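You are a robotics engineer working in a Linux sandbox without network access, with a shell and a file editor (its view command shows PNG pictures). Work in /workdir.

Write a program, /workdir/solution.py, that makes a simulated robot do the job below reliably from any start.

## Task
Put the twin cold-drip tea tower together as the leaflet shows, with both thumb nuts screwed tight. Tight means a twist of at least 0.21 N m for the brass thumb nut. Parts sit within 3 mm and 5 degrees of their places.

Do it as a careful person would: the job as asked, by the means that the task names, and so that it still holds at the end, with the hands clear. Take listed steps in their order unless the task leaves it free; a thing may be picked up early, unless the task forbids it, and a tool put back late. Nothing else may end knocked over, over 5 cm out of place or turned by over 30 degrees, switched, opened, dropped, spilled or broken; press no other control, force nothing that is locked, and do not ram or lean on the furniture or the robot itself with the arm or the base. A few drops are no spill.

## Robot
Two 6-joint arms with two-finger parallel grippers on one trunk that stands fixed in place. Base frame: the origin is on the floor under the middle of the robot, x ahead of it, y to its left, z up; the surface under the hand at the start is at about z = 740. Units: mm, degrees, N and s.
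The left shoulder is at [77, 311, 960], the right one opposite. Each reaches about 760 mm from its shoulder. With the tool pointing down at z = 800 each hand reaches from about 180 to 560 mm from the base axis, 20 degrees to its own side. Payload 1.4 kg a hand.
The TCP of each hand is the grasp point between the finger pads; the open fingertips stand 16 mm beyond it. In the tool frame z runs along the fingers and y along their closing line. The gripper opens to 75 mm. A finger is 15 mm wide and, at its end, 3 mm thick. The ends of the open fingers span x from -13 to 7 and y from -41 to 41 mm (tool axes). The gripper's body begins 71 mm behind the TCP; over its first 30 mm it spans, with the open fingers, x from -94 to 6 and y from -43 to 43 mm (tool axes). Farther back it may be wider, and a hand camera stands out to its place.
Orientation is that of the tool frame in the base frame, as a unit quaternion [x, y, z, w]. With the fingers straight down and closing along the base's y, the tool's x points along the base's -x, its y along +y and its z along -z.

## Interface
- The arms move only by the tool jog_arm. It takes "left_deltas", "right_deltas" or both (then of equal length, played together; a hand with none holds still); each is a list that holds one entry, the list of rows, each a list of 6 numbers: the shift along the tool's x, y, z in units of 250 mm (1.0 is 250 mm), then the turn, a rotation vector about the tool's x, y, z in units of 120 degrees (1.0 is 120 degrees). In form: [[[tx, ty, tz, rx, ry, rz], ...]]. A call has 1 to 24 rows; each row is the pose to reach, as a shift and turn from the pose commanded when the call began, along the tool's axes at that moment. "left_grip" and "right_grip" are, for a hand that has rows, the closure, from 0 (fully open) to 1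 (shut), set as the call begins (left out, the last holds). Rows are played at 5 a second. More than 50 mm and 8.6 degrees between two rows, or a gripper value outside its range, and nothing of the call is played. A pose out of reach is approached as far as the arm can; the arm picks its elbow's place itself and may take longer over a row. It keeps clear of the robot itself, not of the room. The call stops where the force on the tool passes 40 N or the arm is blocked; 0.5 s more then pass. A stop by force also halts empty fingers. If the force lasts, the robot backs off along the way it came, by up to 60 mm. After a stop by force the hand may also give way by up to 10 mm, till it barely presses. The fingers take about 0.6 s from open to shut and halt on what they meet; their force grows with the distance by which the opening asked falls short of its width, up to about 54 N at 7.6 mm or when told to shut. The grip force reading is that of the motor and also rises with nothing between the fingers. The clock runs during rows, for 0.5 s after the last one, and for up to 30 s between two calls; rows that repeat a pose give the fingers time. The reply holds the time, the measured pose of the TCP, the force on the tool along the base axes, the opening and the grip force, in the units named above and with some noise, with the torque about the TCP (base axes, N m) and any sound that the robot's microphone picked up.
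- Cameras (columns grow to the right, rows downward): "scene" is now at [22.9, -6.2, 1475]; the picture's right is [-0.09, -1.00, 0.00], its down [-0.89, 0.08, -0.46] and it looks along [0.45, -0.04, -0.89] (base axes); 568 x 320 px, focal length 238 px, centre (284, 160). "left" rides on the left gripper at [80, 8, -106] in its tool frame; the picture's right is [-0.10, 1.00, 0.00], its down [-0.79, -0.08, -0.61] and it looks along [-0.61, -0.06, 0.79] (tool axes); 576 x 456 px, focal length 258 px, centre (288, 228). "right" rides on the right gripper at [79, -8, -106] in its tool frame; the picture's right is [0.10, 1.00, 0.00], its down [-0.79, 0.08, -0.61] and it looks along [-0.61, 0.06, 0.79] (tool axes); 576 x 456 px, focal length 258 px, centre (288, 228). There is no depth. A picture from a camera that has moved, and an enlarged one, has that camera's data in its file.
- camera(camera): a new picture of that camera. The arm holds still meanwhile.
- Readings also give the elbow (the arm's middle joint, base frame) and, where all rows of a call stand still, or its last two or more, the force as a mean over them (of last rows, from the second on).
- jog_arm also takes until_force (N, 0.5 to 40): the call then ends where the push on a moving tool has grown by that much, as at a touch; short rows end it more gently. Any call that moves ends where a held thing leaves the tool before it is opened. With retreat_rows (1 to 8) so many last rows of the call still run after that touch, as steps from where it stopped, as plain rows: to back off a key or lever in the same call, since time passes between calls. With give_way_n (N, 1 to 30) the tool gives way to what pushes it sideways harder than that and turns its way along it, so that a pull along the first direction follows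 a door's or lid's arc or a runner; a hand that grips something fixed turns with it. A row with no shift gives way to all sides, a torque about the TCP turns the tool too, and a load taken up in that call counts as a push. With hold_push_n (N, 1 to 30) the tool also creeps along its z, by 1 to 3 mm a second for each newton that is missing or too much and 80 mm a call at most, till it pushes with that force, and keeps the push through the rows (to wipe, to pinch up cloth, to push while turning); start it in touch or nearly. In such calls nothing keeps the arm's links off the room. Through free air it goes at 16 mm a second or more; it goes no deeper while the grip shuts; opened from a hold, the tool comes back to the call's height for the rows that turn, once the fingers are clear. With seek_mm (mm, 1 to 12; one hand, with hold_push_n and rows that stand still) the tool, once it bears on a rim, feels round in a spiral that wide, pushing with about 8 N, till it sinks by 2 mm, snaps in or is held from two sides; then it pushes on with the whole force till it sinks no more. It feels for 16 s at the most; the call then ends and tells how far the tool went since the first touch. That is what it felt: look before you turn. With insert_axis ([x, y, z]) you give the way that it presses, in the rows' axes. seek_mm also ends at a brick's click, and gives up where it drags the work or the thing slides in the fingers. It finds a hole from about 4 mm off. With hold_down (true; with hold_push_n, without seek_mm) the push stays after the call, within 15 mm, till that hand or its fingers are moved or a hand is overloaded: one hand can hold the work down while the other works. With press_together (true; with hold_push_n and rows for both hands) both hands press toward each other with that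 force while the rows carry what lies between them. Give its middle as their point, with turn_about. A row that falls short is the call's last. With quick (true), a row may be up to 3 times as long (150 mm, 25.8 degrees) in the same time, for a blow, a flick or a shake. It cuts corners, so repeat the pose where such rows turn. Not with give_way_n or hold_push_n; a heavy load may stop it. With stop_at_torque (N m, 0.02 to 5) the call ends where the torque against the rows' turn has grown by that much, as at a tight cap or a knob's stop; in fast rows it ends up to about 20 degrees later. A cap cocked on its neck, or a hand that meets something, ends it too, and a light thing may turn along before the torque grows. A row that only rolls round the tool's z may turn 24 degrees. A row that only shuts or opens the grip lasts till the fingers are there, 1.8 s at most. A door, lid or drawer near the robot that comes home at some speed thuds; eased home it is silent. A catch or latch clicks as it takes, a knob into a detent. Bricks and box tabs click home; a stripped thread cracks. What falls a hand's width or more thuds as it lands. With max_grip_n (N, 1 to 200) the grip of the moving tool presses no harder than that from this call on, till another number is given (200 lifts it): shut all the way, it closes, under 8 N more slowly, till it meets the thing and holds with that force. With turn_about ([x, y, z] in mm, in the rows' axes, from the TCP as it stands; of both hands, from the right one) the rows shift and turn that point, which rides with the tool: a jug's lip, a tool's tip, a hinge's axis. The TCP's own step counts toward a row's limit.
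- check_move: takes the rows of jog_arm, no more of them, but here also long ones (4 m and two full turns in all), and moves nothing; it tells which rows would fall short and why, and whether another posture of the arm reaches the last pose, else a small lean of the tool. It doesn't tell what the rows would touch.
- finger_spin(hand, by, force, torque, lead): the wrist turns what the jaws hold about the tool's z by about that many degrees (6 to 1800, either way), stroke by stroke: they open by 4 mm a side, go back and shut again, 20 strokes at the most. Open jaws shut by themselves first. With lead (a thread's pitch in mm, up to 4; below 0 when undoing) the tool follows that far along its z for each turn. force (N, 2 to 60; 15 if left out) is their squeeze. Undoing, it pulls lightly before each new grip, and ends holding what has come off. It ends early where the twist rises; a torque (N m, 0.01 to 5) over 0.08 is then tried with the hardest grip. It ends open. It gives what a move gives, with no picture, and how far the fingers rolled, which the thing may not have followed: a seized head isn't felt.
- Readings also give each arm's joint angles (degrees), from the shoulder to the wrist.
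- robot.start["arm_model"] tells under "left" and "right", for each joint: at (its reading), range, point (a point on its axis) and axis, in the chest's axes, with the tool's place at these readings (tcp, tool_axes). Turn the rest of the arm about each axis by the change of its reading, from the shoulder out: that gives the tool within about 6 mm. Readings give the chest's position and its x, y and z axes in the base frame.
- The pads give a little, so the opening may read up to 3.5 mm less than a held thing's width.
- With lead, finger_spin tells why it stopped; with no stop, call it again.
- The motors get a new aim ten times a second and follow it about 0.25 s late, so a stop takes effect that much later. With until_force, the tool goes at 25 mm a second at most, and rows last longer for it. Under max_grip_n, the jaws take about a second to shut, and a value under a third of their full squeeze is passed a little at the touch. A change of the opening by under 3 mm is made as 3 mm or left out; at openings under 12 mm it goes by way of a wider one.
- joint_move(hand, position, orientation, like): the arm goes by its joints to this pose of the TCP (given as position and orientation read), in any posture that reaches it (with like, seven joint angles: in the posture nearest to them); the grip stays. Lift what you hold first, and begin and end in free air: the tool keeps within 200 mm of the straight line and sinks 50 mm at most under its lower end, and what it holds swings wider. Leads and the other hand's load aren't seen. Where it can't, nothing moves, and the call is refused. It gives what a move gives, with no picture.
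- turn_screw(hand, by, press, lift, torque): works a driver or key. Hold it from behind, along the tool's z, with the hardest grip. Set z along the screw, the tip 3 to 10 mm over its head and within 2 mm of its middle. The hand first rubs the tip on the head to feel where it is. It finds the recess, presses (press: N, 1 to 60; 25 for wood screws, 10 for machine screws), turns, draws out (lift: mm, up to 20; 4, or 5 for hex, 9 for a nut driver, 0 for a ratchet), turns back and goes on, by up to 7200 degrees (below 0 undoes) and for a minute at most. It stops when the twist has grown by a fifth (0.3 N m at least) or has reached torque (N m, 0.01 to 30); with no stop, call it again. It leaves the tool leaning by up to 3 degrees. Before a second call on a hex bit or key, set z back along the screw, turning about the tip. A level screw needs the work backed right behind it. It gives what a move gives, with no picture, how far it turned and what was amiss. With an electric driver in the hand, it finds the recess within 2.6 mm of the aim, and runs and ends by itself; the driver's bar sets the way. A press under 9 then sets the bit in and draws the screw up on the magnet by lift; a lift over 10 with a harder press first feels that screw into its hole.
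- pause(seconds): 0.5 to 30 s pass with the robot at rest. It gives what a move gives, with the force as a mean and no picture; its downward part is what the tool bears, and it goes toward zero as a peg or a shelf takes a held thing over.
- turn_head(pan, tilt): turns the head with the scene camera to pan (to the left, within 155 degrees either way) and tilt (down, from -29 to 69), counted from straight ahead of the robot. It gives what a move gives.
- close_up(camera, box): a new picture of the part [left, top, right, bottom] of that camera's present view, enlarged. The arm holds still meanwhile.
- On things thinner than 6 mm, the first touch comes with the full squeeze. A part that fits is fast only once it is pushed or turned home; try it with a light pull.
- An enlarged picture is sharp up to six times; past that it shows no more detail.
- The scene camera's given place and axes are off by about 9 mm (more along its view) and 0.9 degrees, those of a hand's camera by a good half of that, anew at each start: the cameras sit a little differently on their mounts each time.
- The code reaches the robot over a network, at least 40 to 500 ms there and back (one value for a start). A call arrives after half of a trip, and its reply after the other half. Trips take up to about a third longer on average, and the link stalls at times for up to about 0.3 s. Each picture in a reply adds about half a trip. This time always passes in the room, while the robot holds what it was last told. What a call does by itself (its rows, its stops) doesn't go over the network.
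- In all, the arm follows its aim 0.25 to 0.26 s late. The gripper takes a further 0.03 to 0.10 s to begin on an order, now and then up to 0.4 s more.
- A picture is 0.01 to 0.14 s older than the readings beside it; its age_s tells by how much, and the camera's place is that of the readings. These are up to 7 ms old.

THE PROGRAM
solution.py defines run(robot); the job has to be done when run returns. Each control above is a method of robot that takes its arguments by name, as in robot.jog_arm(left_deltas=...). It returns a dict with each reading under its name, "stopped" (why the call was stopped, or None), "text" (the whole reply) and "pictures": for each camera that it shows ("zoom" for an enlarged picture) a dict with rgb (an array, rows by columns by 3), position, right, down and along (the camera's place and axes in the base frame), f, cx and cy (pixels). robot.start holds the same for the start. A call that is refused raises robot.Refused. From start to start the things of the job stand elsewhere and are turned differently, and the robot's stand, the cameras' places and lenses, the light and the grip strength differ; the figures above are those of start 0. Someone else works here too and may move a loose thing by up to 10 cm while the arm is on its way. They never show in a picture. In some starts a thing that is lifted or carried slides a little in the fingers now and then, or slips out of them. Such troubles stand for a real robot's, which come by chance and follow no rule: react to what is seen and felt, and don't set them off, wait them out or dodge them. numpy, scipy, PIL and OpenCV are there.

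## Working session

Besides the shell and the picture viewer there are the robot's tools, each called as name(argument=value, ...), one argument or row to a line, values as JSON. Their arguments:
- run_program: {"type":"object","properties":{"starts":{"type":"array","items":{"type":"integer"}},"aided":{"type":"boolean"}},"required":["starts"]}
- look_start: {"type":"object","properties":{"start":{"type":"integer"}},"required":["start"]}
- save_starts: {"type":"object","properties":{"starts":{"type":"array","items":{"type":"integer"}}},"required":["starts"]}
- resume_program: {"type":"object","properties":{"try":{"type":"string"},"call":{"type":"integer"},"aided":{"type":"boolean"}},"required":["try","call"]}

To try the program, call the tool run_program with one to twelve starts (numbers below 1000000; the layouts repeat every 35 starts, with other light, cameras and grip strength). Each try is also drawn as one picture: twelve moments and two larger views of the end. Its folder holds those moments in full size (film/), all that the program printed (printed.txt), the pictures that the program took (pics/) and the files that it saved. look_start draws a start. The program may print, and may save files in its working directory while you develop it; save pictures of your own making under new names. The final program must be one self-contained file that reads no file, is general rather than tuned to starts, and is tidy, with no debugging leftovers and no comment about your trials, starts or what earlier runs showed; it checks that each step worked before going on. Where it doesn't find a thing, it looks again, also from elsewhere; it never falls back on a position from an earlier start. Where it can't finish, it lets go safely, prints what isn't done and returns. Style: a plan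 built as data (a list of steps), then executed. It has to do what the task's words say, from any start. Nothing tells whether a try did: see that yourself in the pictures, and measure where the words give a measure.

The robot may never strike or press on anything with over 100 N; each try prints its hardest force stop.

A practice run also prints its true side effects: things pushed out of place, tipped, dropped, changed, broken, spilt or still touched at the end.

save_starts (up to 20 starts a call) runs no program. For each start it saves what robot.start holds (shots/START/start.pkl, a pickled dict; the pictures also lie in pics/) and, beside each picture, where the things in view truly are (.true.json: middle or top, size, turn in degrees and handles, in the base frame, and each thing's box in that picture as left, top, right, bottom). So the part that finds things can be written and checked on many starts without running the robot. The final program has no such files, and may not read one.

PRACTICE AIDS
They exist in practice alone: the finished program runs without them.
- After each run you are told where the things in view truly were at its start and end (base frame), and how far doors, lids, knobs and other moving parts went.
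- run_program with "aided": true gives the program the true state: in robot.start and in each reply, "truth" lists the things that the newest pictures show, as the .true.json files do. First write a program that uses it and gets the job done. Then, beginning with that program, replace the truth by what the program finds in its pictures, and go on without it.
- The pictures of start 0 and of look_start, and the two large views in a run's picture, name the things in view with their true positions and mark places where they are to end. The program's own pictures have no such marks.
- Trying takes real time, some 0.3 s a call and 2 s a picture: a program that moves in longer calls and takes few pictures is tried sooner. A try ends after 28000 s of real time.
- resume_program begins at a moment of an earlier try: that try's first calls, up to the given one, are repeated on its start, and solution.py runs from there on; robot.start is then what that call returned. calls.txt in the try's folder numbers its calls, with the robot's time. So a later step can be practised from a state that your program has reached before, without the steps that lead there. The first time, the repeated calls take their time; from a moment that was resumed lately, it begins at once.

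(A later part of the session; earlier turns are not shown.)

```bash
cd /workdir; awk '/STEP 6/,/GAVE/' runs/030_start141/out.txt | grep -vE "locate|guessed|lead|doubt|sight|confirm|at grasp|shut|tower 2" | cut -c1-170 | head -24; echo; awk '/STEP 6/,/GAVE/' runs/030_start168/out.txt | grep -vE "locate|guessed|lead|sight |confirm |at grasp|tower 2|TEXT" | cut -c1-150 | head -64
```

```text
STEP 6 fit part: shelf at 0 mm along, 122 mm up
  #235 grasp right 13.44 7.07 [308.68 336.46 750.55] [14 56 6] 52.00 [-4.73 0 17.69] [445 -450 740]
  #255 put down [-2.5 -3.03 3.19 -0.26 0.83 0.19]
  #258 grasp right 19.77 8.98 [448.87 -450.65 740] [14 56 6] 0.00 [0 -0 20] [395 -400 740]
  #274 put down [-1.61 0.32 2.94 -0.5 0.24 -0.27]
  #277 grasp right 19.80 8.98 [395.91 -401.36 740] [14 56 6] 0.00 [0 -0 20] [445 -450 740]
  #291 put down [-0.13 1.04 3.11 0.06 0.35 0.04]
  #294 grasp right 19.80 8.98 [444.16 -450.64 740] [14 56 6] 0.00 [0 -0 20] [395 -400 740]
  #310 put down [-1.13 -0.8 3.32 -0.07 0.27 -0.06]
  #313 grasp right 19.80 8.98 [396.37 -400.23 740] [14 56 6] 0.00 [0 -0 20] [445 -450 740]
  #328 put down [-1.49 -1.55 3.17 -0.06 0.25 0.02]
fit part: shelf at 0 mm along, 122 mm up: the shelf cannot be held so that it goes into place
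fit part: shelf at 0 mm along, 122 mm up: no hand can take the shelf to its place
fit part: shelf at 0 mm along, 122 mm up: no hand can take the shelf to its place
fit part: shelf at 0 mm along, 122 mm up: no hand can take the shelf to its place
fit part: shelf at 0 mm along, 122 mm up: no hand can take the shelf to its place
fit part: shelf at 0 mm along, 122 mm up: no hand can take the shelf to its place
fit part: shelf at 0 mm along, 122 mm up: no hand can take the shelf to its place
fit part: shelf at 0 mm along, 122 mm up: no hand can take the shelf to its place
GAVE UP

STEP 6 fit part: shelf at 0 mm along, 122 mm up
  #218 grasp right 3.58 8.37 [352.1 341.25 751.56] [14 56 6] 56.00 [-125.97 0 17.36] [485.99 35.4 862]
  #224 confirmed [-0.98 0.28 1.05 -0.13 0.17 -0.04]
  #228 shut [-1.57 2.16 1.18 -0.08 0.23 0.16] 55.40
  #234 doubt [0.54 0.27 0.32] grip change [0.01 -1.04 -0.76 -1.45 -1.66 -0.96]
  #242 doubt [0.57 0.29 0.34] grip change [-0.4 -0.08 0.94 0.31 0.03 0.34]
  #242 hover 4.50 4.47 [-2.31 2.8 146.02 0.05 0.23 -0.55]
  #250 doubt [0.56 0.29 0.33] grip change [-0.04 -0.25 -0.5 0.14 -0.05 -0]
  #250 hover 1.99 4.55 [0.63 1.34 146.4 -0.02 -0.08 -0.28]
  #256 doubt [0.54 0.27 0.32] grip change [-0.07 0.08 0.76 0.25 0.14 0.09]
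  #256 hover 1.84 4.02 [-0.94 0.98 145.48 -0.15 -0.28 -0.31]
  #257 lower 135.00 139.50 height 144.71 [-4.5 0.53 143.35 0.58 0.69 0.25] [1.5 0 3.3]
  #258 lower 135.00 139.50 height 144.34 [-4.87 0.15 143.19 0.38 0.59 0.35] [-0.8 -0.6 0.7]
  #259 lower 135.00 139.50 height 144.50 [-4.43 -0 143.28 0.6 0.62 0.41] [-0.5 0.7 1.5]
  #261 doubt [0.54 0.26 0.34] grip change [-0.28 -0.22 0.25 0.17 -0.11 0.16]
  #261 entered? [4.74 144.08] 142.00
  #264 doubt [0.56 0.28 0.33] grip change [0.1 0.11 -0.38 -0.31 0.04 -0.16]
  #272 doubt [0.56 0.29 0.33] grip change [0.13 -0.07 -0.27 0.17 -0.04 0.02]
  #272 hover 0.80 6.39 [-0.36 -0.35 148.1 -0.03 0.15 -0.19]
  #273 lower 135.00 139.50 height 145.11 [-4.54 0.64 143.68 0.71 0.73 0.09] [-0.5 -0.3 1.3]
  #274 lower 135.00 139.50 height 144.99 [-3.06 2.53 143.72 0.66 0.65 0.09] [0.2 -0.1 0.1]
  #275 lower 135.00 139.50 height 144.90 [-2.78 2.44 143.64 0.84 0.64 -0.1] [-1.2 -0.1 0.1]
  #277 doubt [0.51 0.25 0.31] grip change [-0.37 -0.01 0.55 0.09 0.18 0.11]
  #277 entered? [4.89 144.67] 142.00
  #280 doubt [0.55 0.28 0.33] grip change [0.16 0.86 0.41 -0.16 -0.05 -0.05]
  #288 doubt [0.52 0.26 0.31] grip change [-0.2 -0.6 -0.31 0.26 0.03 0.07]
  #288 hover 2.38 3.59 [0.15 1.75 145.4 -0.07 0.1 -0.32]
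  #296 doubt [0.52 0.25 0.31] grip change [0.01 -0.07 -0.18 0.07 -0.23 -0.05]
  #296 hover 2.84 1.85 [0.1 1.9 143.71 -0.17 -0.07 -0.48]
  #302 doubt [0.56 0.28 0.33] grip change [0.56 -0.17 -0.17 -0.14 0.14 0.06]
  #302 hover 1.20 6.65 [0.53 1.04 148.29 -0.15 -0.19 0.02]
  #303 lower 135.00 139.50 height 144.72 [-3.78 3.54 143.32 0.75 0.72 -0.03] [4.5 -0.8 4.7]
  #304 lower 135.00 139.50 height 144.19 [-3.15 4.49 143 0.73 0.61 -0.27] [0.2 0.1 0.2]
  #305 lower 135.00 139.50 height 144.17 [-5.24 0.43 142.97 0.8 0.62 0.1] [-2.2 0.4 -1.8]
  #307 doubt [0.52 0.26 0.32] grip change [-0.31 -0.24 0.03 -0.03 0.07 -0.01]
  #307 entered? [5.47 145.05] 142.00
  #310 doubt [0.56 0.28 0.33] grip change [-0 0.15 -0.09 0.03 -0.19 -0.03]
  #316 doubt [0.56 0.29 0.33] grip change [-0.06 0.22 -0.02 -0.19 -0 -0.14]
  #316 hover 2.33 5.42 [-1.31 -1.66 147.38 -0.32 0.02 0.14]
  #324 doubt [0.55 0.28 0.33] grip change [-0.16 -0.45 0.39 0.21 -0.02 0.16]
  #324 hover 1.86 4.20 [-0.78 1.39 145.92 -0.17 -0.14 -0.15]
  #330 doubt [0.57 0.29 0.34] grip change [0.44 0.16 -0.54 -0.24 0 -0.16]
  #330 hover 0.94 6.83 [0.42 -0.17 148.49 0.2 0.18 0.34]
  #331 lower 135.00 139.50 height 145.70 [-2.37 1.38 143.93 0.74 0.91 0.4] [1 -1 1.2]
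  #332 lower 135.00 139.50 height 145.55 [-2.79 2.08 144.02 0.39 0.78 0.21] [0.6 -0.5 0.3]
  #333 lower 135.00 139.50 height 144.54 [-4.08 -0.13 143.47 0.53 0.55 0.46] [-0.5 -0.6 -0.9]
  #335 doubt [0.52 0.27 0.36] grip change [0.02 -0.2 0.5 0.49 -0.05 0.22]
  #335 entered? [5.57 143.82] 142.00
  #338 doubt [0.55 0.28 0.33] grip change [-0.93 0.56 0.14 -0.19 0.08 -0.13]
  #346 doubt [0.53 0.26 0.31] grip change [-0.11 0.4 0.08 -0.18 0.09 -0.07]
  #346 hover 3.88 6.66 [1.8 3.02 148.41 -0.04 0.13 -0.21]
  #350 doubt [0.54 0.27 0.32] grip change [0.61 -0.54 -0.2 0.15 -0.09 0.06]
  #350 hover 1.60 4.72 [-0.01 1.37 146.49 0.04 0.12 -0.12]
  #358 doubt [0.55 0.28 0.32] grip change [-0.15 0.1 -0.25 -0.16 -0.05 -0.04]
  #358 hover 0.61 5.11 [0.43 0.38 147.08 0.01 -0.02 -0.03]
  #359 lower 135.00 139.50 height 146.01 [-3.42 2.48 144.21 0.96 0.92 0.19] [1.4 -0.5 3.5]
  #360 lower 135.00 139.50 height 144.95 [-2.87 2.45 143.73 0.67 0.63 0.07] [-0.5 -0.1 -0.7]
  #361 lower 135.00 139.50 height 144.51 [-2.51 1.98 143.44 0.61 0.54 0.1] [-1.1 -0.2 -0.4]
  #363 doubt [0.53 0.27 0.32] grip change [-0.18 -0.14 -0.01 0.07 0.02 0.04]
  #363 entered? [3.52 145.75] 142.00
fit part: shelf at 0 mm along, 122 mm up: the shelf does not enter
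  #374 put down [-1.98 0.99 2.67 0.39 0.8 0.18]
  #388 grasp right -3.30 5.61 [270.99 26.98 740] [14 56 6] 56.00 [125.97 -0 17.36] [487.6 35.94 862]
  #392 confirmed [0.4 -0.9 1.18 -0.2 0.06 0.06]
```

```bash
cd /workdir; ls; wc -l src/*; cat src/80_skills.py
```

```text
build.py
dev
k0.py
old
pics
runs
shots
solution.py
src
start0
t.py
tr.py
   107 src/10_geometry.py
   217 src/20_shapes.py
   262 src/30_fitting.py
   111 src/40_arm.py
   399 src/50_rig.py
   227 src/60_survey.py
   200 src/65_calibration.py
   239 src/70_grasps.py
   397 src/80_skills.py
   108 src/90_plan.py
  2267 total


# ---------------------------------------------------------------------------- taking and leaving parts

LIGHT_GRIP, FULL_GRIP = 12, 200


def confirm(rig, hand, part):
    """Measures a resting part from close by, and forgets it if it is not there."""
    points = part.centre() + 1.25 * (part.corners() - part.centre())
    fit, sightings = locate(rig, [rig.look(eye, points, 20 if eye else 8) for eye in (hand, None)], part, (3, 12),
                            either_way=not standing(part.T) and part.kind not in REVERSIBLE)
    TRACE(fit, "confirm")
    if not fit or not sightings[0].used:
        forget(rig, part)
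        rig.refuted.append((part.kind, part.centre()))
        raise Trouble(f"the {part.kind} is not where it was")
    fit.polish()
    NOTE("confirmed", twist_of(inverse(part.T) @ fit.pose(fit.anchor(part))))
    fit.commit()


def squared(grip, kind):
    """A grip as the flat fingers leave it: the part's axis lies midway between them."""
    axis = grip[:3, 2] * (1, 0, 1)
    turn = turn_onto(grip[:3, 1], np.array([0, np.sign(grip[1, 1]), 0])) if kind == "shelf" else turn_onto(grip[:3, 2], axis)
    grip = pose(turn) @ grip
    return moved(grip, (0, -grip[1, 3], 0))


def approach(rig, hand, part, T, back, opening):
    """Goes near a resting part, measures it, and comes from behind to a tool pose that is given in the part's frame."""
    believed = part.T
    rig.travel(rig.other(hand), PARKED)
    rig.travel(hand, hand.angles_for(moved(believed @ T, STANDOFF * back + 4 * UP)), opening)
    confirm(rig, hand, part)
    if np.linalg.norm(part.T[:3, 3] - believed[:3, 3]) > 10 or angle_between(part.T[:3, 2], believed[:3, 2]) > 15 * DEG:
        raise Trouble(f"the {part.kind} has moved")
    rig.glide(hand, moved(part.T @ T, 35 * back + 3 * UP), 15)
    rig.settle(hand, moved(part.T @ T, 22 * back + 2 * UP), back, 1.3)
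    rig.glide(hand, part.T @ T, 5)
    NOTE("at grasp", twist_of(inverse(part.T @ T) @ hand.tool()))


def draw_out(rig, part):
    """Draws a shelf that lies too close to the robot's deck out into the open."""
    if part.kind != "shelf" or part.centre()[0] > 270:
        raise Trouble(f"no hand can take the {part.kind} to its place")
    hand, T, back, pull = plan_drag(rig, part)
    approach(rig, hand, part, inverse(part.T) @ T, back, 0)
    hand.bias = np.zeros(6)
    rig.glide(hand, moved(hand.wanted(), pull), 4)
    part.T = moved(part.T, pull - 11 * unit(pull))
    rig.glide(hand, moved(hand.wanted(), 25 * UP - 4 * unit(pull)), 6)
    back_off(rig, hand)
    confirm(rig, hand, part)


def take(rig, part, grasp):
    """Goes to a part, measures it, and shuts the fingers on it."""
    hand, opening, part.T = grasp.hand, opening_for(grasp.hold), grasp.source
    NOTE("grasp", hand.name, grasp.merit, grasp.ease, part.T[:3, 3], grasp.hold, float(np.degrees(np.arctan2(np.hypot(*grasp.pick[:2, 2]), -grasp.pick[2, 2]))), grasp.pick[:3, 3], grasp.target[:3, 3])
    approach(rig, hand, part, grasp.pick, grasp.back, opening)
    rig.set_opening(hand, 0, max_grip_n=FULL_GRIP)
    NOTE("shut", twist_of(inverse(part.T @ grasp.pick) @ hand.tool()), hand.width)
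    if not grasp.hold.width - 5 < hand.width < grasp.hold.width + 5:
        rig.set_opening(hand, opening)
        rig.glide(hand, moved(part.T @ grasp.pick, STANDOFF * grasp.back + 4 * UP))
        forget(rig, part)
        rig.refuted.append((part.kind, part.centre()))
        raise Trouble(f"the fingers missed the {part.kind}")
    part.T = part.T @ grasp.pick @ inverse(grasp.place)
    hand.held, hand.grip, hand.bias = part, squared(inverse(hand.tool()) @ part.T, part.kind), hand.aim - hand.q
    hand.origin = None if in_caddy(caddy_of(rig), part) else part.T


def raise_hand(rig, hand, height):
    rig.glide(hand, moved(hand.wanted(), height * UP), 8)


def check_grip(rig, hand, nearby=np.zeros((0, 3))):
    """Looks at the held part and at points around it. Gives the fit that tells how it lies in the fingers, and the views."""
    views = [rig.look(eye, np.vstack([hand.held.corners(), nearby]), 14 if eye else 8) for eye in (hand, None)]
    fit, _ = locate(rig, views, hand.held, (2, 7, 16))
    if not fit:
        KEEP_VIEW(rig, views[0], "lost")
        raise Trouble(f"the {hand.held.kind} cannot be made out between the fingers")
    return fit, views


def back_off(rig, hand, without=None):
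    """Draws the free hand back the way that has most room."""
    obstacles = [thing for thing in rig.things if thing is not without]
    eases, ways = ease_of_leaving(rig, hand, hand.tool()[None], hand.width, obstacles)
    hand.bias = np.zeros(6)
    rig.glide(hand, moved(hand.tool(), (STANDOFF if eases[0] > -3 else 30) * ways[0] + 4 * UP), 9)


def let_go(rig, hand):
    """Takes the strain off a part that rests, opens the fingers and draws the hand back."""
    part, hand.held = hand.held, None
    rig.play(hand, np.array([hand.q, hand.q]))
    rig.set_opening(hand, min(FULL_WIDTH, hand.width + 14))
    back_off(rig, hand, part)


def put_down(rig, hand, T):
    """Carries the held part to a pose on the table and leaves it there."""
    part = hand.held
    rig.travel(hand, hand.angles_for(moved(T, 35 * UP) @ inverse(hand.grip)))
    check_grip(rig, hand)[0].commit()
    rig.settle(hand, moved(T, 9 * UP) @ inverse(hand.grip), UP, 1.5, apply(hand.grip, key_points(part.kind)))
    rig.glide(hand, moved(T, -4 * UP) @ inverse(hand.grip), 2)
    part.T = pose(T[:3, :3], (*part.T[:2, 3], T[2, 3]))
    NOTE("put down", twist_of(inverse(T) @ hand.tool() @ hand.grip))
    let_go(rig, hand)


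def set_aside(rig, hand):
    """Puts the held part down wherever its grip allows, upright if it can be, or else back where it was."""
    part = hand.held
    rig.lost.add(part.kind)
    obstacles, sides = [thing for thing in rig.things if thing is not part], spin(2, np.arange(0, 360, 15) * DEG)
    for lying in [False] * (part.kind != "needle") + [True] * (part.kind != "shelf"):
        places = (free_places(rig, part, lying)[:600:3, None] @ (sides[::12] if part.kind == "shelf" else sides)).reshape(-1, 4, 4)
        places = places[np.abs((places @ inverse(hand.grip))[:, 2, 1]) < 0.15]
        places = places[np.sort(rig.random.permutation(len(places))[:1200])]
        eases = ease_of_visit(rig, hand, places @ inverse(hand.grip), 40, hand.width, hand.width + 14, obstacles)[0]
        if len(places) and eases.max() > 0:
            return put_down(rig, hand, places[np.minimum(eases, 8).argmax()])
    if hand.origin is None:
        raise Trouble(f"there is no place to put the {part.kind} down")
    put_down(rig, hand, hand.origin)


# ---------------------------------------------------------------------------- seating parts

def place_of(rig, step):
    return rig.base.T @ shift(step.x, 0, step.z)


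def built(rig, kind, step):
    """The part of a kind on the tower that is nearest to a step's place."""
    return min((t for t in rig.tower() if t.kind == kind), key=lambda t: np.linalg.norm(t.seat[:3, 3] - (step.x, 0, step.z)))


def seat_of(rig, step):
    """Where the step's part has to enter, given where the part that takes it has come to be."""
    host, mouth = built(rig, step.host, step), np.array([step.x, 0, step.entry])
    off = apply(host.T @ inverse(host.seat), mouth) - apply(rig.base.T, mouth)
    return moved(place_of(rig, step), off * (1, 1, 0))


def rise_of(step):
    """How far over its seat a part is brought."""
    return step.entry - step.z + HOVER + 12


def key_points(kind):
    """The points of a part that have to be in line as it enters."""
    if kind == "shelf":
        return np.array([(-ROD_X, 0, 0), (ROD_X, 0, 0), (0, 60, 0)])
    return np.array([(0, 0, 0), (0, 0, 50)])


def offsets(part, seat):
    """How far to the side of a seat a part is, and how far above it its highest entering point."""
    points = apply(inverse(seat) @ part.T, key_points(part.kind)[:2 if part.kind == "shelf" else 1])
    return np.hypot(np.abs(points[:, 0]) - ROD_X * (part.kind == "shelf"), points[:, 1]).max(), points[:, 2].max()


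def entered(part, seat, step):
    aside, height = offsets(part, seat)
    return aside < 7 and height < step.entry - step.z - 2.5


def sight(rig, hand, step):
    """Measures the held part against the tower. Gives the step from true poses to the arm's own reckoning."""
    part, host = hand.held, built(rig, step.host, step)
    mouth = np.array([step.x, 0, min(step.entry - 20, part.T[2, 3] - TABLE)])
    fit, views = check_grip(rig, hand, apply(rig.base.T, around(mouth, 45)))
    tower = [fit.spot_tower(view, {host} - {rig.base}, least=0.4) for view in views]
    for view in views * (host is not rig.base):
        fit.spot(view, host, least=0.4)
    fit.polish()
    TRACE(fit, "sight")
    if not any(s.used for s in tower) and max(s.count for s in tower) > 150:
        raise Trouble("the tower is not where it was")
    NOTE("doubt", [fit.doubt(fit.place(part, views[0]), p, fit.anchor(host)) for p in key_points(part.kind)], "grip change", twist_of(fit.pose(fit.anchor(part)) @ inverse(hand.grip)))
    fit.commit()
    return hand.tool() @ inverse(fit.pose(fit.tool(hand, views[0])))


def line_up(rig, hand, step):
    """Brings the held part to hover right over its seat, and gives that seat in the arm's own reckoning."""
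    points, play = key_points(step.kind), MANNERS[step.kind].play
    seat = sight(rig, hand, step) @ seat_of(rig, step)
    for _ in range(3):
        hover = moved(seat, (step.entry - step.z + HOVER) * UP)
        rig.settle(hand, hover @ inverse(hand.grip), UP, 0.8 * play, apply(hand.grip, points))
        seat = sight(rig, hand, step) @ seat_of(rig, step)
        aside, height = offsets(hand.held, seat)
        NOTE("hover", aside, height - (step.entry - step.z), twist_of(inverse(seat) @ hand.held.T))
        if aside < 1.3 * play and angle_between(hand.held.T[:3, 2], UP) < 2.5 * DEG:
            break
    return seat


def rub(rig, hand, T, radius, force=2.5):
    """Presses down at a pose and circles about it, wider and then narrower again."""
    rows = np.arange(24)
    reach = radius * np.interp(rows, (3, 9, 16, 20), (0, 1, 1, 0))
    q = hand.angles_for(moved(T, np.c_[reach * np.cos(rows), reach * np.sin(rows), 0 * rows]))
    rig.play(hand, q + hand.bias + hand.strain(q, -force * UP) * np.interp(rows, (-1, 3, 19, 22), (0, 1, 1, 0))[:, None])


def lower(rig, hand, seat, goal, enough, pace):
    """Lowers the held part toward a height over its seat, rubbing it about where it hangs. True once it is low enough."""
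    rig.glide(hand, moved(seat, goal * UP) @ inverse(hand.grip), pace)
    for radius in (2.5, 4.5, 0):
        aside, height = offsets(hand.held, seat)
        NOTE("lower", goal, enough, "height", height, twist_of(inverse(seat) @ hand.held.T), FORCE(hand))
        if height < enough or not radius:
            return height < enough and aside < 9
        rub(rig, hand, moved(seat, max(goal, height - 6) * UP) @ inverse(hand.grip), radius)


def enter(rig, hand, step):
    """Lines the held part up and gets its lower end into or onto what takes it. Gives the arm's reckoning there."""
    depth = step.entry - step.z
    for _ in range(5):
        lower(rig, hand, line_up(rig, hand, step), max(depth - 7, 0), depth - 2.5, 2)
        reckoning = sight(rig, hand, step)
        seat = reckoning @ seat_of(rig, step)
        NOTE("entered?", offsets(hand.held, seat), depth)
        if entered(hand.held, seat, step):
            return reckoning
        rig.glide(hand, moved(seat, (depth + HOVER + 6) * UP) @ inverse(hand.grip), 5)
    raise Trouble(f"the {step.kind} does not enter")


def bring_home(rig, hand, step, reckoning):
    """Carries the entered part down to its seat, and pushes it toward the middle of its place."""
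    for _ in range(4):
        place = reckoning @ place_of(rig, step)
        aside, height = offsets(hand.held, place)
        NOTE("home?", aside, height)
        if height > 2.5:
            for goal in [*np.arange(height - 15, 8, -50), 0]:
                if not lower(rig, hand, place, goal, goal + 9 if goal else 3.5, 6 if goal else 4):
                    break
        elif aside > 1.8 and step.kind != "nut":
            goal = hand.angles_for(moved(hand.tool(), (place[:3, 3] - hand.held.T[:3, 3]) * (1, 1, 0)))
            rig.play(hand, np.array([goal + share * LAG * np.tanh((goal - hand.q) / (0.1 * DEG)) for share in (0, 0.4, 0.7, 0.7)]))
        else:
            return
        reckoning = sight(rig, hand, step)
        if not entered(hand.held, reckoning @ seat_of(rig, step), step) and step.entry - step.z > 8:
            raise Trouble(f"the {step.kind} has come out again")


def check_seat(rig, views, part, step):
    """Whether a part sits in its place, by the views and if need be by another look. If so, it now belongs to the tower."""
    for look in range(3):
        if look or len(views) < 2:
            views = views + look_closely(rig, part.corners()[::5], 60 + np.ptp(part.corners()[:, :2], axis=0).max() / 4, 0)
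        part.seat = shift(step.x, 0, step.z)
        fit, _ = locate(rig, views, part, (3, 10), True)
        TRACE(fit, "seated")
        if fit:
            fit.polish()
            fit.commit()
            aside, height = offsets(part, place_of(rig, step))
            NOTE("seated", aside, height, twist_of(inverse(place_of(rig, step)) @ part.T))
            if aside < 3.6 and height < (5 if part.kind == "nut" else 2.5) and angle_between(part.T[:3, 2], UP) < 3.5 * DEG:
                part.seat = part.seat @ spin(2, heading(part.T) - heading(rig.base.T))
                return True
        part.seat = None
    if not fit:
        forget(rig, part)
    return False


def surroundings(part):
    return np.vstack([part.corners(), around(part.T[:3, 3], 45)])


def fit_part(rig, step):
    """Fetches a part of the step's kind and seats it. One that is already at the seat comes first."""
    parts = [thing for thing in rig.loose() if thing.kind == step.kind]
    for part in parts:
        off = apply(inverse(place_of(rig, step)), part.centre())
        if np.hypot(*off[:2]) < 30 and off[2] > 0:
            if check_seat(rig, [rig.look(None, surroundings(part))], part, step):
                return
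            parts = [part] * (part in rig.things)
    if not parts:
        raise Trouble(f"no {step.kind} is to be found")
    for _ in range(5):
        seat = seat_of(rig, step)
        option = plan_transfer(rig, parts, seat, rise_of(step))
        if not option:
            draw_out(rig, max(parts, key=lambda thing: thing.centre()[0]))
            continue
        part, grasp, hand, parts = option.part, option.grasp, option.grasp.hand, [option.part]
        take(rig, part, grasp)
        if entered(part, seat, step):
            reckoning = sight(rig, hand, step)
            break
        raise_hand(rig, hand, MANNERS[step.kind].lift)
        if grasp.target is seat:
            if not follow_tower(rig, rig.look(None, tower_corners(rig), 30)):
                raise Trouble("the tower is not where it was")
            rig.travel(hand, hand.angles_for(moved(seat_of(rig, step), rise_of(step) * UP) @ inverse(hand.grip)))
            reckoning = enter(rig, hand, step)
            break
        put_down(rig, hand, grasp.target)
    else:
        raise Trouble(f"the {step.kind} cannot be held so that it goes into place")
    bring_home(rig, hand, step, reckoning)
    let_go(rig, hand)
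    part.T = seat_of(rig, step)
    if not check_seat(rig, [rig.look(eye, surroundings(part)) for eye in (hand, None)], part, step):
        raise Trouble(f"the {step.kind} is not seated")


# ---------------------------------------------------------------------------- screwing the nuts

THREAD, NUT_OPENING = 1.25, 48.0
TIGHT = 0.3           # N m; the 0.21 that is asked for, and a margin for the arm's reckoning


def gauge(rig, hand, nut):
    """The nut's height over its seat, and the step from true poses to the arm's own reckoning."""
    view = rig.look(hand, surroundings(nut))
    fit, _ = locate(rig, [view], nut, (3, 12), True)
    TRACE(fit, "gauge")
    if not fit:
        raise Trouble("the nut is not to be seen on its rod")
    fit.polish()
    fit.commit()
    return offsets(nut, rig.base.T @ nut.seat)[1], hand.tool() @ inverse(fit.pose(fit.tool(hand, view)))


def stroke(rig, hand, tools, height, press=0.0, **options):
    """Grips the nut, turns it through the tool poses, lets go and comes back. True if the twist stopped the turn."""
    turned, rows = np.array([twist_of(T @ inverse(tools[0]))[5] for T in tools]), np.arange(len(tools))
    q = hand.angles_for(moved(tools, np.outer(np.maximum(height + THREAD * turned / (2 * np.pi), 0), UP)))
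    pressing, stop = hand.strain(q, -press * UP) * np.clip(np.minimum(rows, rows[::-1]) / 2, 0, 1)[:, None], None
    try:
        rig.play(hand, np.vstack([q[[0] * 4], q + pressing]), 0, **options)
    except Blocked as blocked:
        stop = blocked
    NOTE("stroke", str(stop), MOMENT(hand), FORCE(hand), hand.width, float(np.degrees(twist_of(hand.tool() @ inverse(tools[0]))[5])))
    gripped, back = 25 < hand.width < 33, q[np.abs(q - hand.q).max(1).argmin()::-max(1, int(ROW_TURN / abs(turned[1])))]
    if stop:
        rig.set_opening(hand, NUT_OPENING)
    rig.play(hand, np.vstack([[hand.aim] * 3, back, q[:1]]), NUT_OPENING)
    if not gripped:
        raise Trouble("the fingers missed the nut")
    if stop and "stop_at_torque" not in options:
        raise stop
    return "torque" in str(stop)


def screw_tight(rig, step):
    """Runs a nut down its rod with a light grip, then twists it with the full grip till it resists twice in a row."""
    nut = built(rig, "nut", step)
    nut.seat = shift(step.x, 0, step.z)
    hand, tools, way = plan_stroke(rig, nut, NUT_OPENING)
    NOTE("stroke plan", hand.name, STROKE_STEP * (len(tools) - 1), float(np.degrees(np.arccos(-tools[0][2, 2]))))
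    rig.travel(rig.other(hand), PARKED)
    rig.travel(hand, hand.angles_for(moved(tools[0], STANDOFF * way + 10 * UP)), NUT_OPENING)
    height, reckoning = gauge(rig, hand, nut)
    rig.glide(hand, reckoning @ moved(tools[0], height * UP), 6)
    fall, idle = THREAD * STROKE_STEP * (len(tools) - 1) / 360, 0
    for _ in range(40):
        before, (height, reckoning) = height, gauge(rig, hand, nut)
        idle = idle + 1 if before - height < 0.5 * fall else 0
        NOTE("nut height", height, idle)
        if idle > 5:
            raise Trouble("the nut does not go down its thread")
        last = height < 1 or height < 2 and idle > 1
        for count in range(int((max(height, 0) + 0.3) / fall) + 1 if last else int(np.clip((height - 0.6) / fall, 1, 3))):
            stroke(rig, hand, reckoning @ tools, height - count * fall, min(idle, 3.0) + 0.5 * bool(idle), max_grip_n=LIGHT_GRIP)
        if last:
            break
    stops = []
    slow = rig.base.T @ nut.seat @ spin(2, -np.arange(20) * 1.25 * DEG) @ inverse(rig.base.T @ nut.seat) @ tools[0]
    while stops[-2:] != [True, True] and len(stops) < 14:
        rig.set_opening(hand, 0, max_grip_n=FULL_GRIP)
        stops.append(stroke(rig, hand, reckoning @ slow, 0, stop_at_torque=TIGHT))
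    height, _ = gauge(rig, hand, nut)
    NOTE("nut end", height, str(stops))
    back_off(rig, hand, nut)
    if stops[-2:] != [True, True] or height > 1.5:
        raise Trouble("the nut is not tight")
```

```bash
cd /workdir; cat src/70_grasps.py src/90_plan.py
```

```text
# ---------------------------------------------------------------------------- choosing grasps

class Hold(NamedTuple):
    height: float     # of the grasp point on the part
    width: float      # of the part there
    depth: float      # how far beyond the TCP the grasp point lies on the fingers


class Manner(NamedTuple):
    """How a kind of part is handled."""
    holds: tuple      # best first
    lift: float       # how far the part is raised straight up from where it rests
    play: float       # how far off its lower end may be as it enters


MANNERS = {
    "spacer": Manner((Hold(86, 24, 0), Hold(72, 24, 0), Hold(76, 24, 10)), 50, 1.2),
    "flask": Manner((Hold(40, 58, 3), Hold(75, 42, 6)), 40, 0.9),
    "shelf": Manner((Hold(9, 56, 6), Hold(14, 56, 6)), 40, 0.7),
    "chamber": Manner((Hold(60, 46, 0), Hold(46, 46, 0)), 45, 1.5),
    "filter": Manner((Hold(61, 13, 5), Hold(60, 13, 13)), 40, 0.8),
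    "nut": Manner((Hold(13.5, 30, 6), Hold(11, 30, 9)), 40, 0.6),
    "tank": Manner((Hold(76, 56, 0), Hold(58, 56, 0)), 45, 1.5),
    "lid": Manner((Hold(18.5, 57, 6),), 40, 0.9),
    "needle": Manner((Hold(90.5, 18, 6), Hold(87, 18, 12)), 95, 1.0),
}
SHELF_HOLDS = (-121, -60, -30, 0, 30, 50, 65, 80)
TRESTLE = Shape().box((-130, 130), (-70, 70), (-30, 0))
REVERSIBLE = ("spacer", "nut", "shelf")
HOVER, STANDOFF = 5.0, 70.0
STROKE_STEP = 7.2     # degrees between the tool poses of a stroke around a nut


class Grasp(NamedTuple):
    merit: float
    ease: float
    hand: Hand
    hold: Hold
    source: np.ndarray    # the part's pose where it is taken
    pick: np.ndarray      # the tool's pose on the part there, in the part's frame
    back: np.ndarray      # the direction from which the hand comes
    target: np.ndarray    # the part's pose where it is left
    place: np.ndarray     # the tool's pose on the part there


def opening_for(hold):
    return min(FULL_WIDTH, hold.width + 20)


def leaning(hold, pitch):
    """The tool's pose on a part with the fingers closing across it, leaning by the pitch."""
    return shift(0, 0, hold.height) @ spin(1, np.pi - pitch * DEG) @ shift(0, 0, -hold.depth)


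@functools.cache
def tool_poses(hand, kind, hold):
    """Rows of tool poses on a part, which differ within a row by a symmetry of the part, and the merit of each row."""
    flat = kind == "shelf"
    xs, pitches = np.array(list(itertools.product(SHELF_HOLDS if flat else [0], range(-40, 65, 4) if flat else range(-170, 190, 10)))).T
    rows, skin = moved(leaning(hold, pitches), np.outer(xs, (1, 0, 0))), hand.body.skin(15)
    merits = -2 * MANNERS[kind].holds.index(hold) - 3 * (pitches < 0) - np.abs(pitches - 35) / 30 - 0.12 * np.abs(xs)
    free = clearance(apply(rows, skin), np.zeros(len(skin)), [Thing(SHAPES[kind], np.eye(4))], 30) > 6
    return spin(2, np.arange(0, 360, 180 if flat else 15) * DEG) @ rows[free, None], merits[free]


def ease(rig, hand, tools, stops, obstacles):
    """How comfortably the hand works around each tool pose; not above zero where it cannot.

    A stop is an offset from the poses, the opening there, and the least room that it needs."""
    score, stances = np.full(len(tools), 12.0), [hand.angles_for(moved(tools, offset)) for offset, _, _ in stops]
    for q in stances:
        score = np.minimum(score, leeway(q) - 2)
    for q, (_, opening, least) in zip(stances, stops):
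        alive = np.flatnonzero(score > 0)
        room = rig.room(hand, q[alive], opening, obstacles, enough=14) - least
        score[alive] = np.minimum(score[alive], room if least > 0 else np.where(room > 0, 12, room))
    return score


def ease_of_leaving(rig, hand, tools, opening, obstacles):
    """Ease of the free hand's way to or from the tool poses, along its fingers or from above, and that way."""
    ways = np.array([-tools[:, :3, 2], 0 * tools[:, :3, 2] + UP])
    scores = np.array([ease(rig, hand, tools, [(share * STANDOFF * way + 4 * UP, opening, 2) for share in (0.25, 0.6, 1)], obstacles)
                       for way in ways]) - [[0], [0.5]]
    return scores.max(0), ways[scores.argmax(0), np.arange(len(tools))]


def ease_of_visit(rig, hand, tools, rise, width, opening, obstacles):
    """Ease of taking or leaving a part at the tool poses and of carrying it over the rise, and the free hand's way."""
    stops = [(0 * UP, opening, -1), (7 * UP, opening, 2)] + [(z * UP, width, 2) for z in np.linspace(rise, 0, int(rise / 35) + 1, False)]
    score, ways = ease(rig, hand, tools, stops, obstacles), np.zeros((len(tools), 3))
    alive = np.flatnonzero(score > 0)
    if len(alive):
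        leaving, ways[alive] = ease_of_leaving(rig, hand, tools[alive], opening, obstacles)
        score[alive] = np.minimum(score[alive], leaving)
    return score, ways


class Site:
    """A pose at which a part is taken or left, with the ease of every hand's every hold there."""

    def __init__(self, rig, part, T, rise, taking=True, partners=()):
        """With partners, only the rows of tool poses that serve at one of those sites are tried."""
        self.kind, self.T, self.eases, self.ways = part.kind, T, {}, {}
        obstacles = [thing for thing in rig.things if thing is not part]
        if part.kind == "shelf" and T[2, 3] < TABLE + 40:
            obstacles.append(Thing(TRESTLE, T))
        for key in itertools.product(rig.hands, MANNERS[part.kind].holds):
            hand, hold = key
            tools = T @ tool_poses(hand, part.kind, hold)[0]
            tried = np.abs(tools[..., 2, 1]) < 0.26
            if partners:
                tried &= np.max([partner.eases[key].max(1) for partner in partners], 0)[:, None] > 0
            self.eases[key], self.ways[key] = np.zeros(tried.shape), np.zeros(tried.shape + (3,))
            if tried.any():
                opening = opening_for(hold) if taking else hold.width + 12
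                self.eases[key][tried], self.ways[key][tried] = ease_of_visit(rig, hand, tools[tried], rise, hold.width, opening, obstacles)

    def scope(self):
        """The sum of all eases."""
        return sum(np.maximum(eases, 0).sum() for eases in self.eases.values())


def best_grasp(rig, source, target):
    """The best way to take a part at one site and leave it at another, or None. A rig that has had to retry varies its choice."""
    found = []
    for (hand, hold), picks in source.eases.items():
        places, (holds, merits) = target.eases[hand, hold], tool_poses(hand, source.kind, hold)
        worst = np.minimum(picks[:, :, None], places[:, None])
        if worst.max() > 0:
            starts, ends = hand.angles_for(source.T @ holds)[:, :, None], hand.angles_for(target.T @ holds)[:, None]
            pairs = 2 * worst + 0.3 * (picks[:, :, None] + places[:, None]) + merits[:, None, None]
            pairs -= np.abs(starts - ends).max(-1) + 1.5 * np.abs(ends[..., 4] - np.pi / 2)
            pairs += rig.variety * rig.random.normal(size=(len(pairs), 1, pairs.shape[2]))
            row, i, j = np.unravel_index(np.where(worst > 0, pairs, -np.inf).argmax(), pairs.shape)
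            found.append(Grasp(pairs[row, i, j], worst[row, i, j], hand, hold, source.T, holds[row, i],
                               source.ways[hand, hold][row, i], target.T, holds[row, j]))
    return max(found, key=lambda grasp: grasp.merit, default=None)


def frames_of(part):
    """The poses by which a resting part may be reckoned: either end up if both are alike, and with y level if it lies."""
    frames = [part.T]
    if part.kind in REVERSIBLE:
        frames.append(part.T @ moved(spin(1, np.pi), 2 * part.shape.centre()))
        frames = [T for T in frames if T[2, 2] > -0.5]
    return [T if part.kind == "shelf" or standing(T) else T @ spin(2, np.arctan2(T[2, 1], T[2, 0])) for T in frames]


def free_places(rig, part, lying=False):
    """Poses in which a part can be left on bare table, the roomiest and handiest first."""
    poses = [T for T in resting_poses(part.kind, lying)[::5 if part.kind == "shelf" or lying else 1] if (abs(T[2, 2]) < 0.3) == lying]
    spots = np.array(list(itertools.product(range(270, 600, 25), range(-475, 500, 25), [0])), float)
    poses = moved(np.array(poses)[:, None], spots).reshape(-1, 4, 4)
    poses[:, 2, 3] -= apply(poses, np.vstack(part.shape.corners))[..., 2].min(1) - TABLE
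    skin = apply(poses, part.shape.skin(20))
    room = np.minimum(rig.map.bare_around(skin).min(1) + 12, clearance(skin, np.zeros(skin.shape[1]), [t for t in rig.things if t is not part], 70))
    merits = room - 0.15 * np.hypot(poses[:, 0, 3] - 390, np.abs(poses[:, 1, 3]) - 170)
    return poses[[k for k in np.argsort(-merits) if room[k] > 18]]


class Option(NamedTuple):
    merit: float
    ease: float
    part: Thing
    grasp: Grasp


def halts(rig, part, site, goal):
    """Options for moving a part to a handier place on the table. Those that leave the goal out of reach have no ease."""
    options = []
    for lying in [False] * (part.kind != "needle") + [True] * (part.kind == "needle" or part.kind in TOPPLES and not standing(site.T)):
        places = free_places(rig, part, lying)
        axes = places[:, :3, 0] * places[:, :1, 0] if part.kind == "shelf" else places[:, :3, 2]
        for T in places[distinct(np.c_[places[:, :3, 3], 350 * axes], 110, 45)]:
            halt = Site(rig, part, T, MANNERS[part.kind].lift, True, [site, goal])
            legs = best_grasp(rig, site, halt), best_grasp(rig, halt, goal)
            if all(legs):
                options.append(Option(min(leg.merit for leg in legs) - 6, min(leg.ease for leg in legs), part, legs[0]))
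                if options[-1].ease > 6 or sum(option.ease > 0 for option in options) > 7:
                    return options
            elif legs[0] and legs[0].ease > 2 and np.linalg.norm(T[:3, 3] - site.T[:3, 3]) > 60:
                options.append(Option(legs[0].merit - 100 - 0.1 * np.hypot(T[0, 3] - 400, T[1, 3]), 0, part, legs[0]))
    return options


def plan_transfer(rig, parts, seat, rise):
    """The best option for taking one of the parts to the seat, or else to a handier place on the table, or None."""
    sites = [(part, Site(rig, part, T, MANNERS[part.kind].lift)) for part in parts for T in frames_of(part)]
    grasps = [(part, best_grasp(rig, site, Site(rig, part, seat, rise, False, [site]))) for part, site in sites]
    options = [Option(grasp.merit, grasp.ease, part, grasp) for part, grasp in grasps if grasp]
    for part, site in sorted(sites, key=lambda entry: -entry[1].scope()):
        if site.scope() and all(option.ease <= (6 if part.kind == "shelf" else 3.5) for option in options):
            options += halts(rig, part, site, Site(rig, part, seat, rise, False))
    return max(options, key=lambda option: option.merit, default=None)


def plan_drag(rig, shelf):
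    """A hand, its pose with the shut fingertips just behind a shelf, its way there, and the pull that draws the shelf out."""
    others, out = [thing for thing in rig.things if thing is not shelf], unit(shelf.T[:3, 1] * (1, 1, 0) * shelf.T[0, 1])
    skin, found = apply(shelf.T, shelf.shape.skin(15)), []
    gaps = clearance(skin + np.outer(range(10, 70, 10), out)[:, None], np.zeros(len(skin)), others, 20)
    pull = (12 + 10 * np.cumprod(gaps > 6).sum()) * out
    along, swing, lean, roll = np.array(list(itertools.product((-70, -35, 0, 35, 70), range(-60, 61, 20), (30, 40, 48, 56), range(0, 360, 20)))).T
    tips = shelf.centre() + np.outer(along, shelf.T[:3, 0]) - 45 * out
    tools = moved(spin(2, swing * DEG) @ spin(1, np.pi + lean * DEG) @ spin(2, roll * DEG) @ shift(0, 0, -16), tips)
    for hand in rig.hands:
        eases, ways = ease_of_leaving(rig, hand, tools, 0, rig.things)
        eases = np.min([eases, ease(rig, hand, tools, [(0 * UP, 0, 0), (6 * UP, 0, 3)], rig.things),
                        ease(rig, hand, tools, [(pull / 2, 0, 0), (pull, 0, 0), (pull + 30 * UP, 0, 3)], others)], 0)
        best = np.argmax(np.where(eases > 0, eases - np.abs(along) / 20 - np.abs(swing) / 40 + rig.variety * rig.random.normal(size=len(eases)), -99))
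        NOTE("drag", hand.name, eases[best], along[best], swing[best], lean[best], roll[best], pull, int((eases > 0).sum()))
        found.append((eases[best], hand, tools[best], ways[best], pull))
    best = max(found, key=lambda entry: entry[0])
    if best[0] <= 0 or pull[0] < 25:
        raise Trouble("no hand can take the shelf or draw it out")
    return best[1:]


def plan_stroke(rig, nut, opening):
    """The hand and the tool poses of the longest clockwise stroke around a nut, and the way to its first pose."""
    obstacles, found = [thing for thing in rig.things if thing is not nut], []
    for hand, pitch in itertools.product(rig.hands, range(30, 100, 10)):
        tools = rig.base.T @ nut.seat @ spin(2, np.arange(0, -360, -STROKE_STEP) * DEG) @ leaning(MANNERS["nut"].holds[0], pitch)
        eases, q = ease(rig, hand, tools, [(0 * UP, opening, 0), (8 * UP, opening, 2)], obstacles), hand.angles_for(tools)
        good = (eases > 3) & (np.abs(q - np.roll(q, 1, 0)).max(1) < 15 * DEG)
        if good.any():
            leaving, ways = ease_of_leaving(rig, hand, moved(tools, 6 * UP), opening, obstacles)
            onward = (np.arange(len(tools))[:, None] + np.arange(20)) % len(tools)
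            runs = np.cumprod(good[onward], 1) * (leaving > 1)[:, None]
            merits = (runs * (1.4 + 0.03 * eases[onward])).sum(1) - abs(pitch - 50) / 12 + rig.variety * rig.random.normal()
            first = merits.argmax()
            found.append((merits[first], hand, tools[onward[first][runs[first] > 0]], ways[first]))
    found = [entry for entry in found if len(entry[2]) > 4]
    if not found:
        raise Trouble("no hand can turn the nut")
    return max(found, key=lambda entry: entry[0])[1:]


# ---------------------------------------------------------------------------- the plan

class Step(NamedTuple):
    action: Callable
    kind: str = "table"
    x: float = 0.0        # where the part sits along the base
    z: float = 0.0        # the height of its lower end over the table when the step is done
    entry: float = 0.0    # the height at which its lower end first meets the tower
    host: str = "base"    # the kind of part that takes it

    def __str__(self):
        return f"{self.action.__name__.replace('_', ' ')}: {self.kind}" + f" at {self.x:.0f} mm along, {self.z:.0f} mm up" * bool(self.z)


def foreseen(rig, step, emptied):
    """A copy of the rig with the tower as it will be at a step. If emptied, the kinds of parts used up by then are gone."""
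    earlier, future = [s for s in PLAN[:PLAN.index(step)] if s.action is fit_part], copy.copy(rig)
    gone = {s.kind for s in earlier if emptied} - {step.kind}
    future.things = [t for t in rig.things if t.kind not in gone] + [Thing(SHAPES[s.kind], place_of(rig, s)) for s in earlier]
    return future


def bring_forward(rig, _):
    """Moves those parts to handier places that the tower would shut off as it grows."""
    last_steps = {step.kind: step for step in PLAN if step.action is fit_part}
    for part in [t for t in rig.loose() if t.kind in last_steps and np.linalg.norm(t.centre() - rig.base.centre()) < 320]:
        step, T, lift = last_steps[part.kind], frames_of(part)[0], MANNERS[part.kind].lift
        future = foreseen(rig, step, True)
        NOTE("scope", part.kind, part.centre(), Site(future, part, T, lift).scope())
        if not in_caddy(caddy_of(rig), part) and Site(future, part, T, lift).scope() < 40:
            goal = Site(future, part, place_of(rig, step), rise_of(step), False)
            options = [option for option in halts(foreseen(rig, step, False), part, Site(rig, part, T, lift), goal) if option.ease > 0]
            if options:
                grasp = max(options, key=lambda option: option.merit).grasp
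                take(rig, part, grasp)
                raise_hand(rig, grasp.hand, lift)
                put_down(rig, grasp.hand, grasp.target)


def pair(action, kind, x, *rest):
    return [Step(action, kind, side * x, *rest) for side in SIDES]


PLAN = [
    Step(survey),
    Step(bring_forward),
    *pair(fit_part, "spacer", ROD_X, SLAB, ROD_TOP),
    *pair(fit_part, "flask", SEAT_X, 17, SLAB),
    Step(fit_part, "shelf", 0, 122, ROD_TOP),
    *pair(fit_part, "chamber", SEAT_X, 114, 134, "shelf"),
    *pair(fit_part, "filter", SEAT_X, 139, 186, "chamber"),
    *pair(fit_part, "spacer", ROD_X, 134, ROD_TOP),
    Step(fit_part, "shelf", 0, 234, ROD_TOP),
    *pair(fit_part, "nut", ROD_X, 253.5, ROD_TOP),
    *pair(screw_tight, "nut", ROD_X, 246),
    *pair(fit_part, "tank", SEAT_X, 226, 246, "shelf"),
    *pair(fit_part, "lid", SEAT_X, 311, 318, "tank"),
    *pair(fit_part, "needle", SEAT_X, 253, 330, "lid"),
]
ATTEMPTS = 8


def free_hands(rig, step):
    """Leaves what a hand still holds in a safe place."""
    for hand in rig.hands:
        part = hand.held
        if part:
            hand.held = None
            rig.set_opening(hand, 0)
            if hand.width < EMPTY:
                part.T = moved(part.T, (TABLE + 20 - part.centre()[2]) * UP)
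                forget(rig, part)
                continue
            hand.held, hand.bias = part, np.zeros(6)
            if entered(part, seat_of(rig, step), step):
                let_go(rig, hand)
            else:
                set_aside(rig, hand)


def carry_out(rig, step):
    """Does a step. After a mishap it frees the hands, takes stock and tries again in a somewhat different way."""
    for attempt in range(ATTEMPTS):
        rig.variety = min(1.5 * attempt, 5)
        try:
            if attempt and step.action is not survey:
                free_hands(rig, step)
                take_stock(rig, [(step.kind, place_of(rig, step))] * (step.action is fit_part))
            step.action(rig, step)
            return True
        except Trouble as trouble:
            print(f"{step}: {trouble}")
    return False


def run(robot):
    rig = Rig(robot)
    undone = list(itertools.dropwhile(functools.partial(carry_out, rig), PLAN))
    try:
        if undone:
            free_hands(rig, undone[0])
        for hand in rig.hands:
            rig.travel(hand, PARKED)
    except Trouble as trouble:
        print(f"The hands could not be cleared: {trouble}")
    print("Not done: " + "; ".join(map(str, undone)) if undone else "The tower is built and both nuts are tight.")
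```

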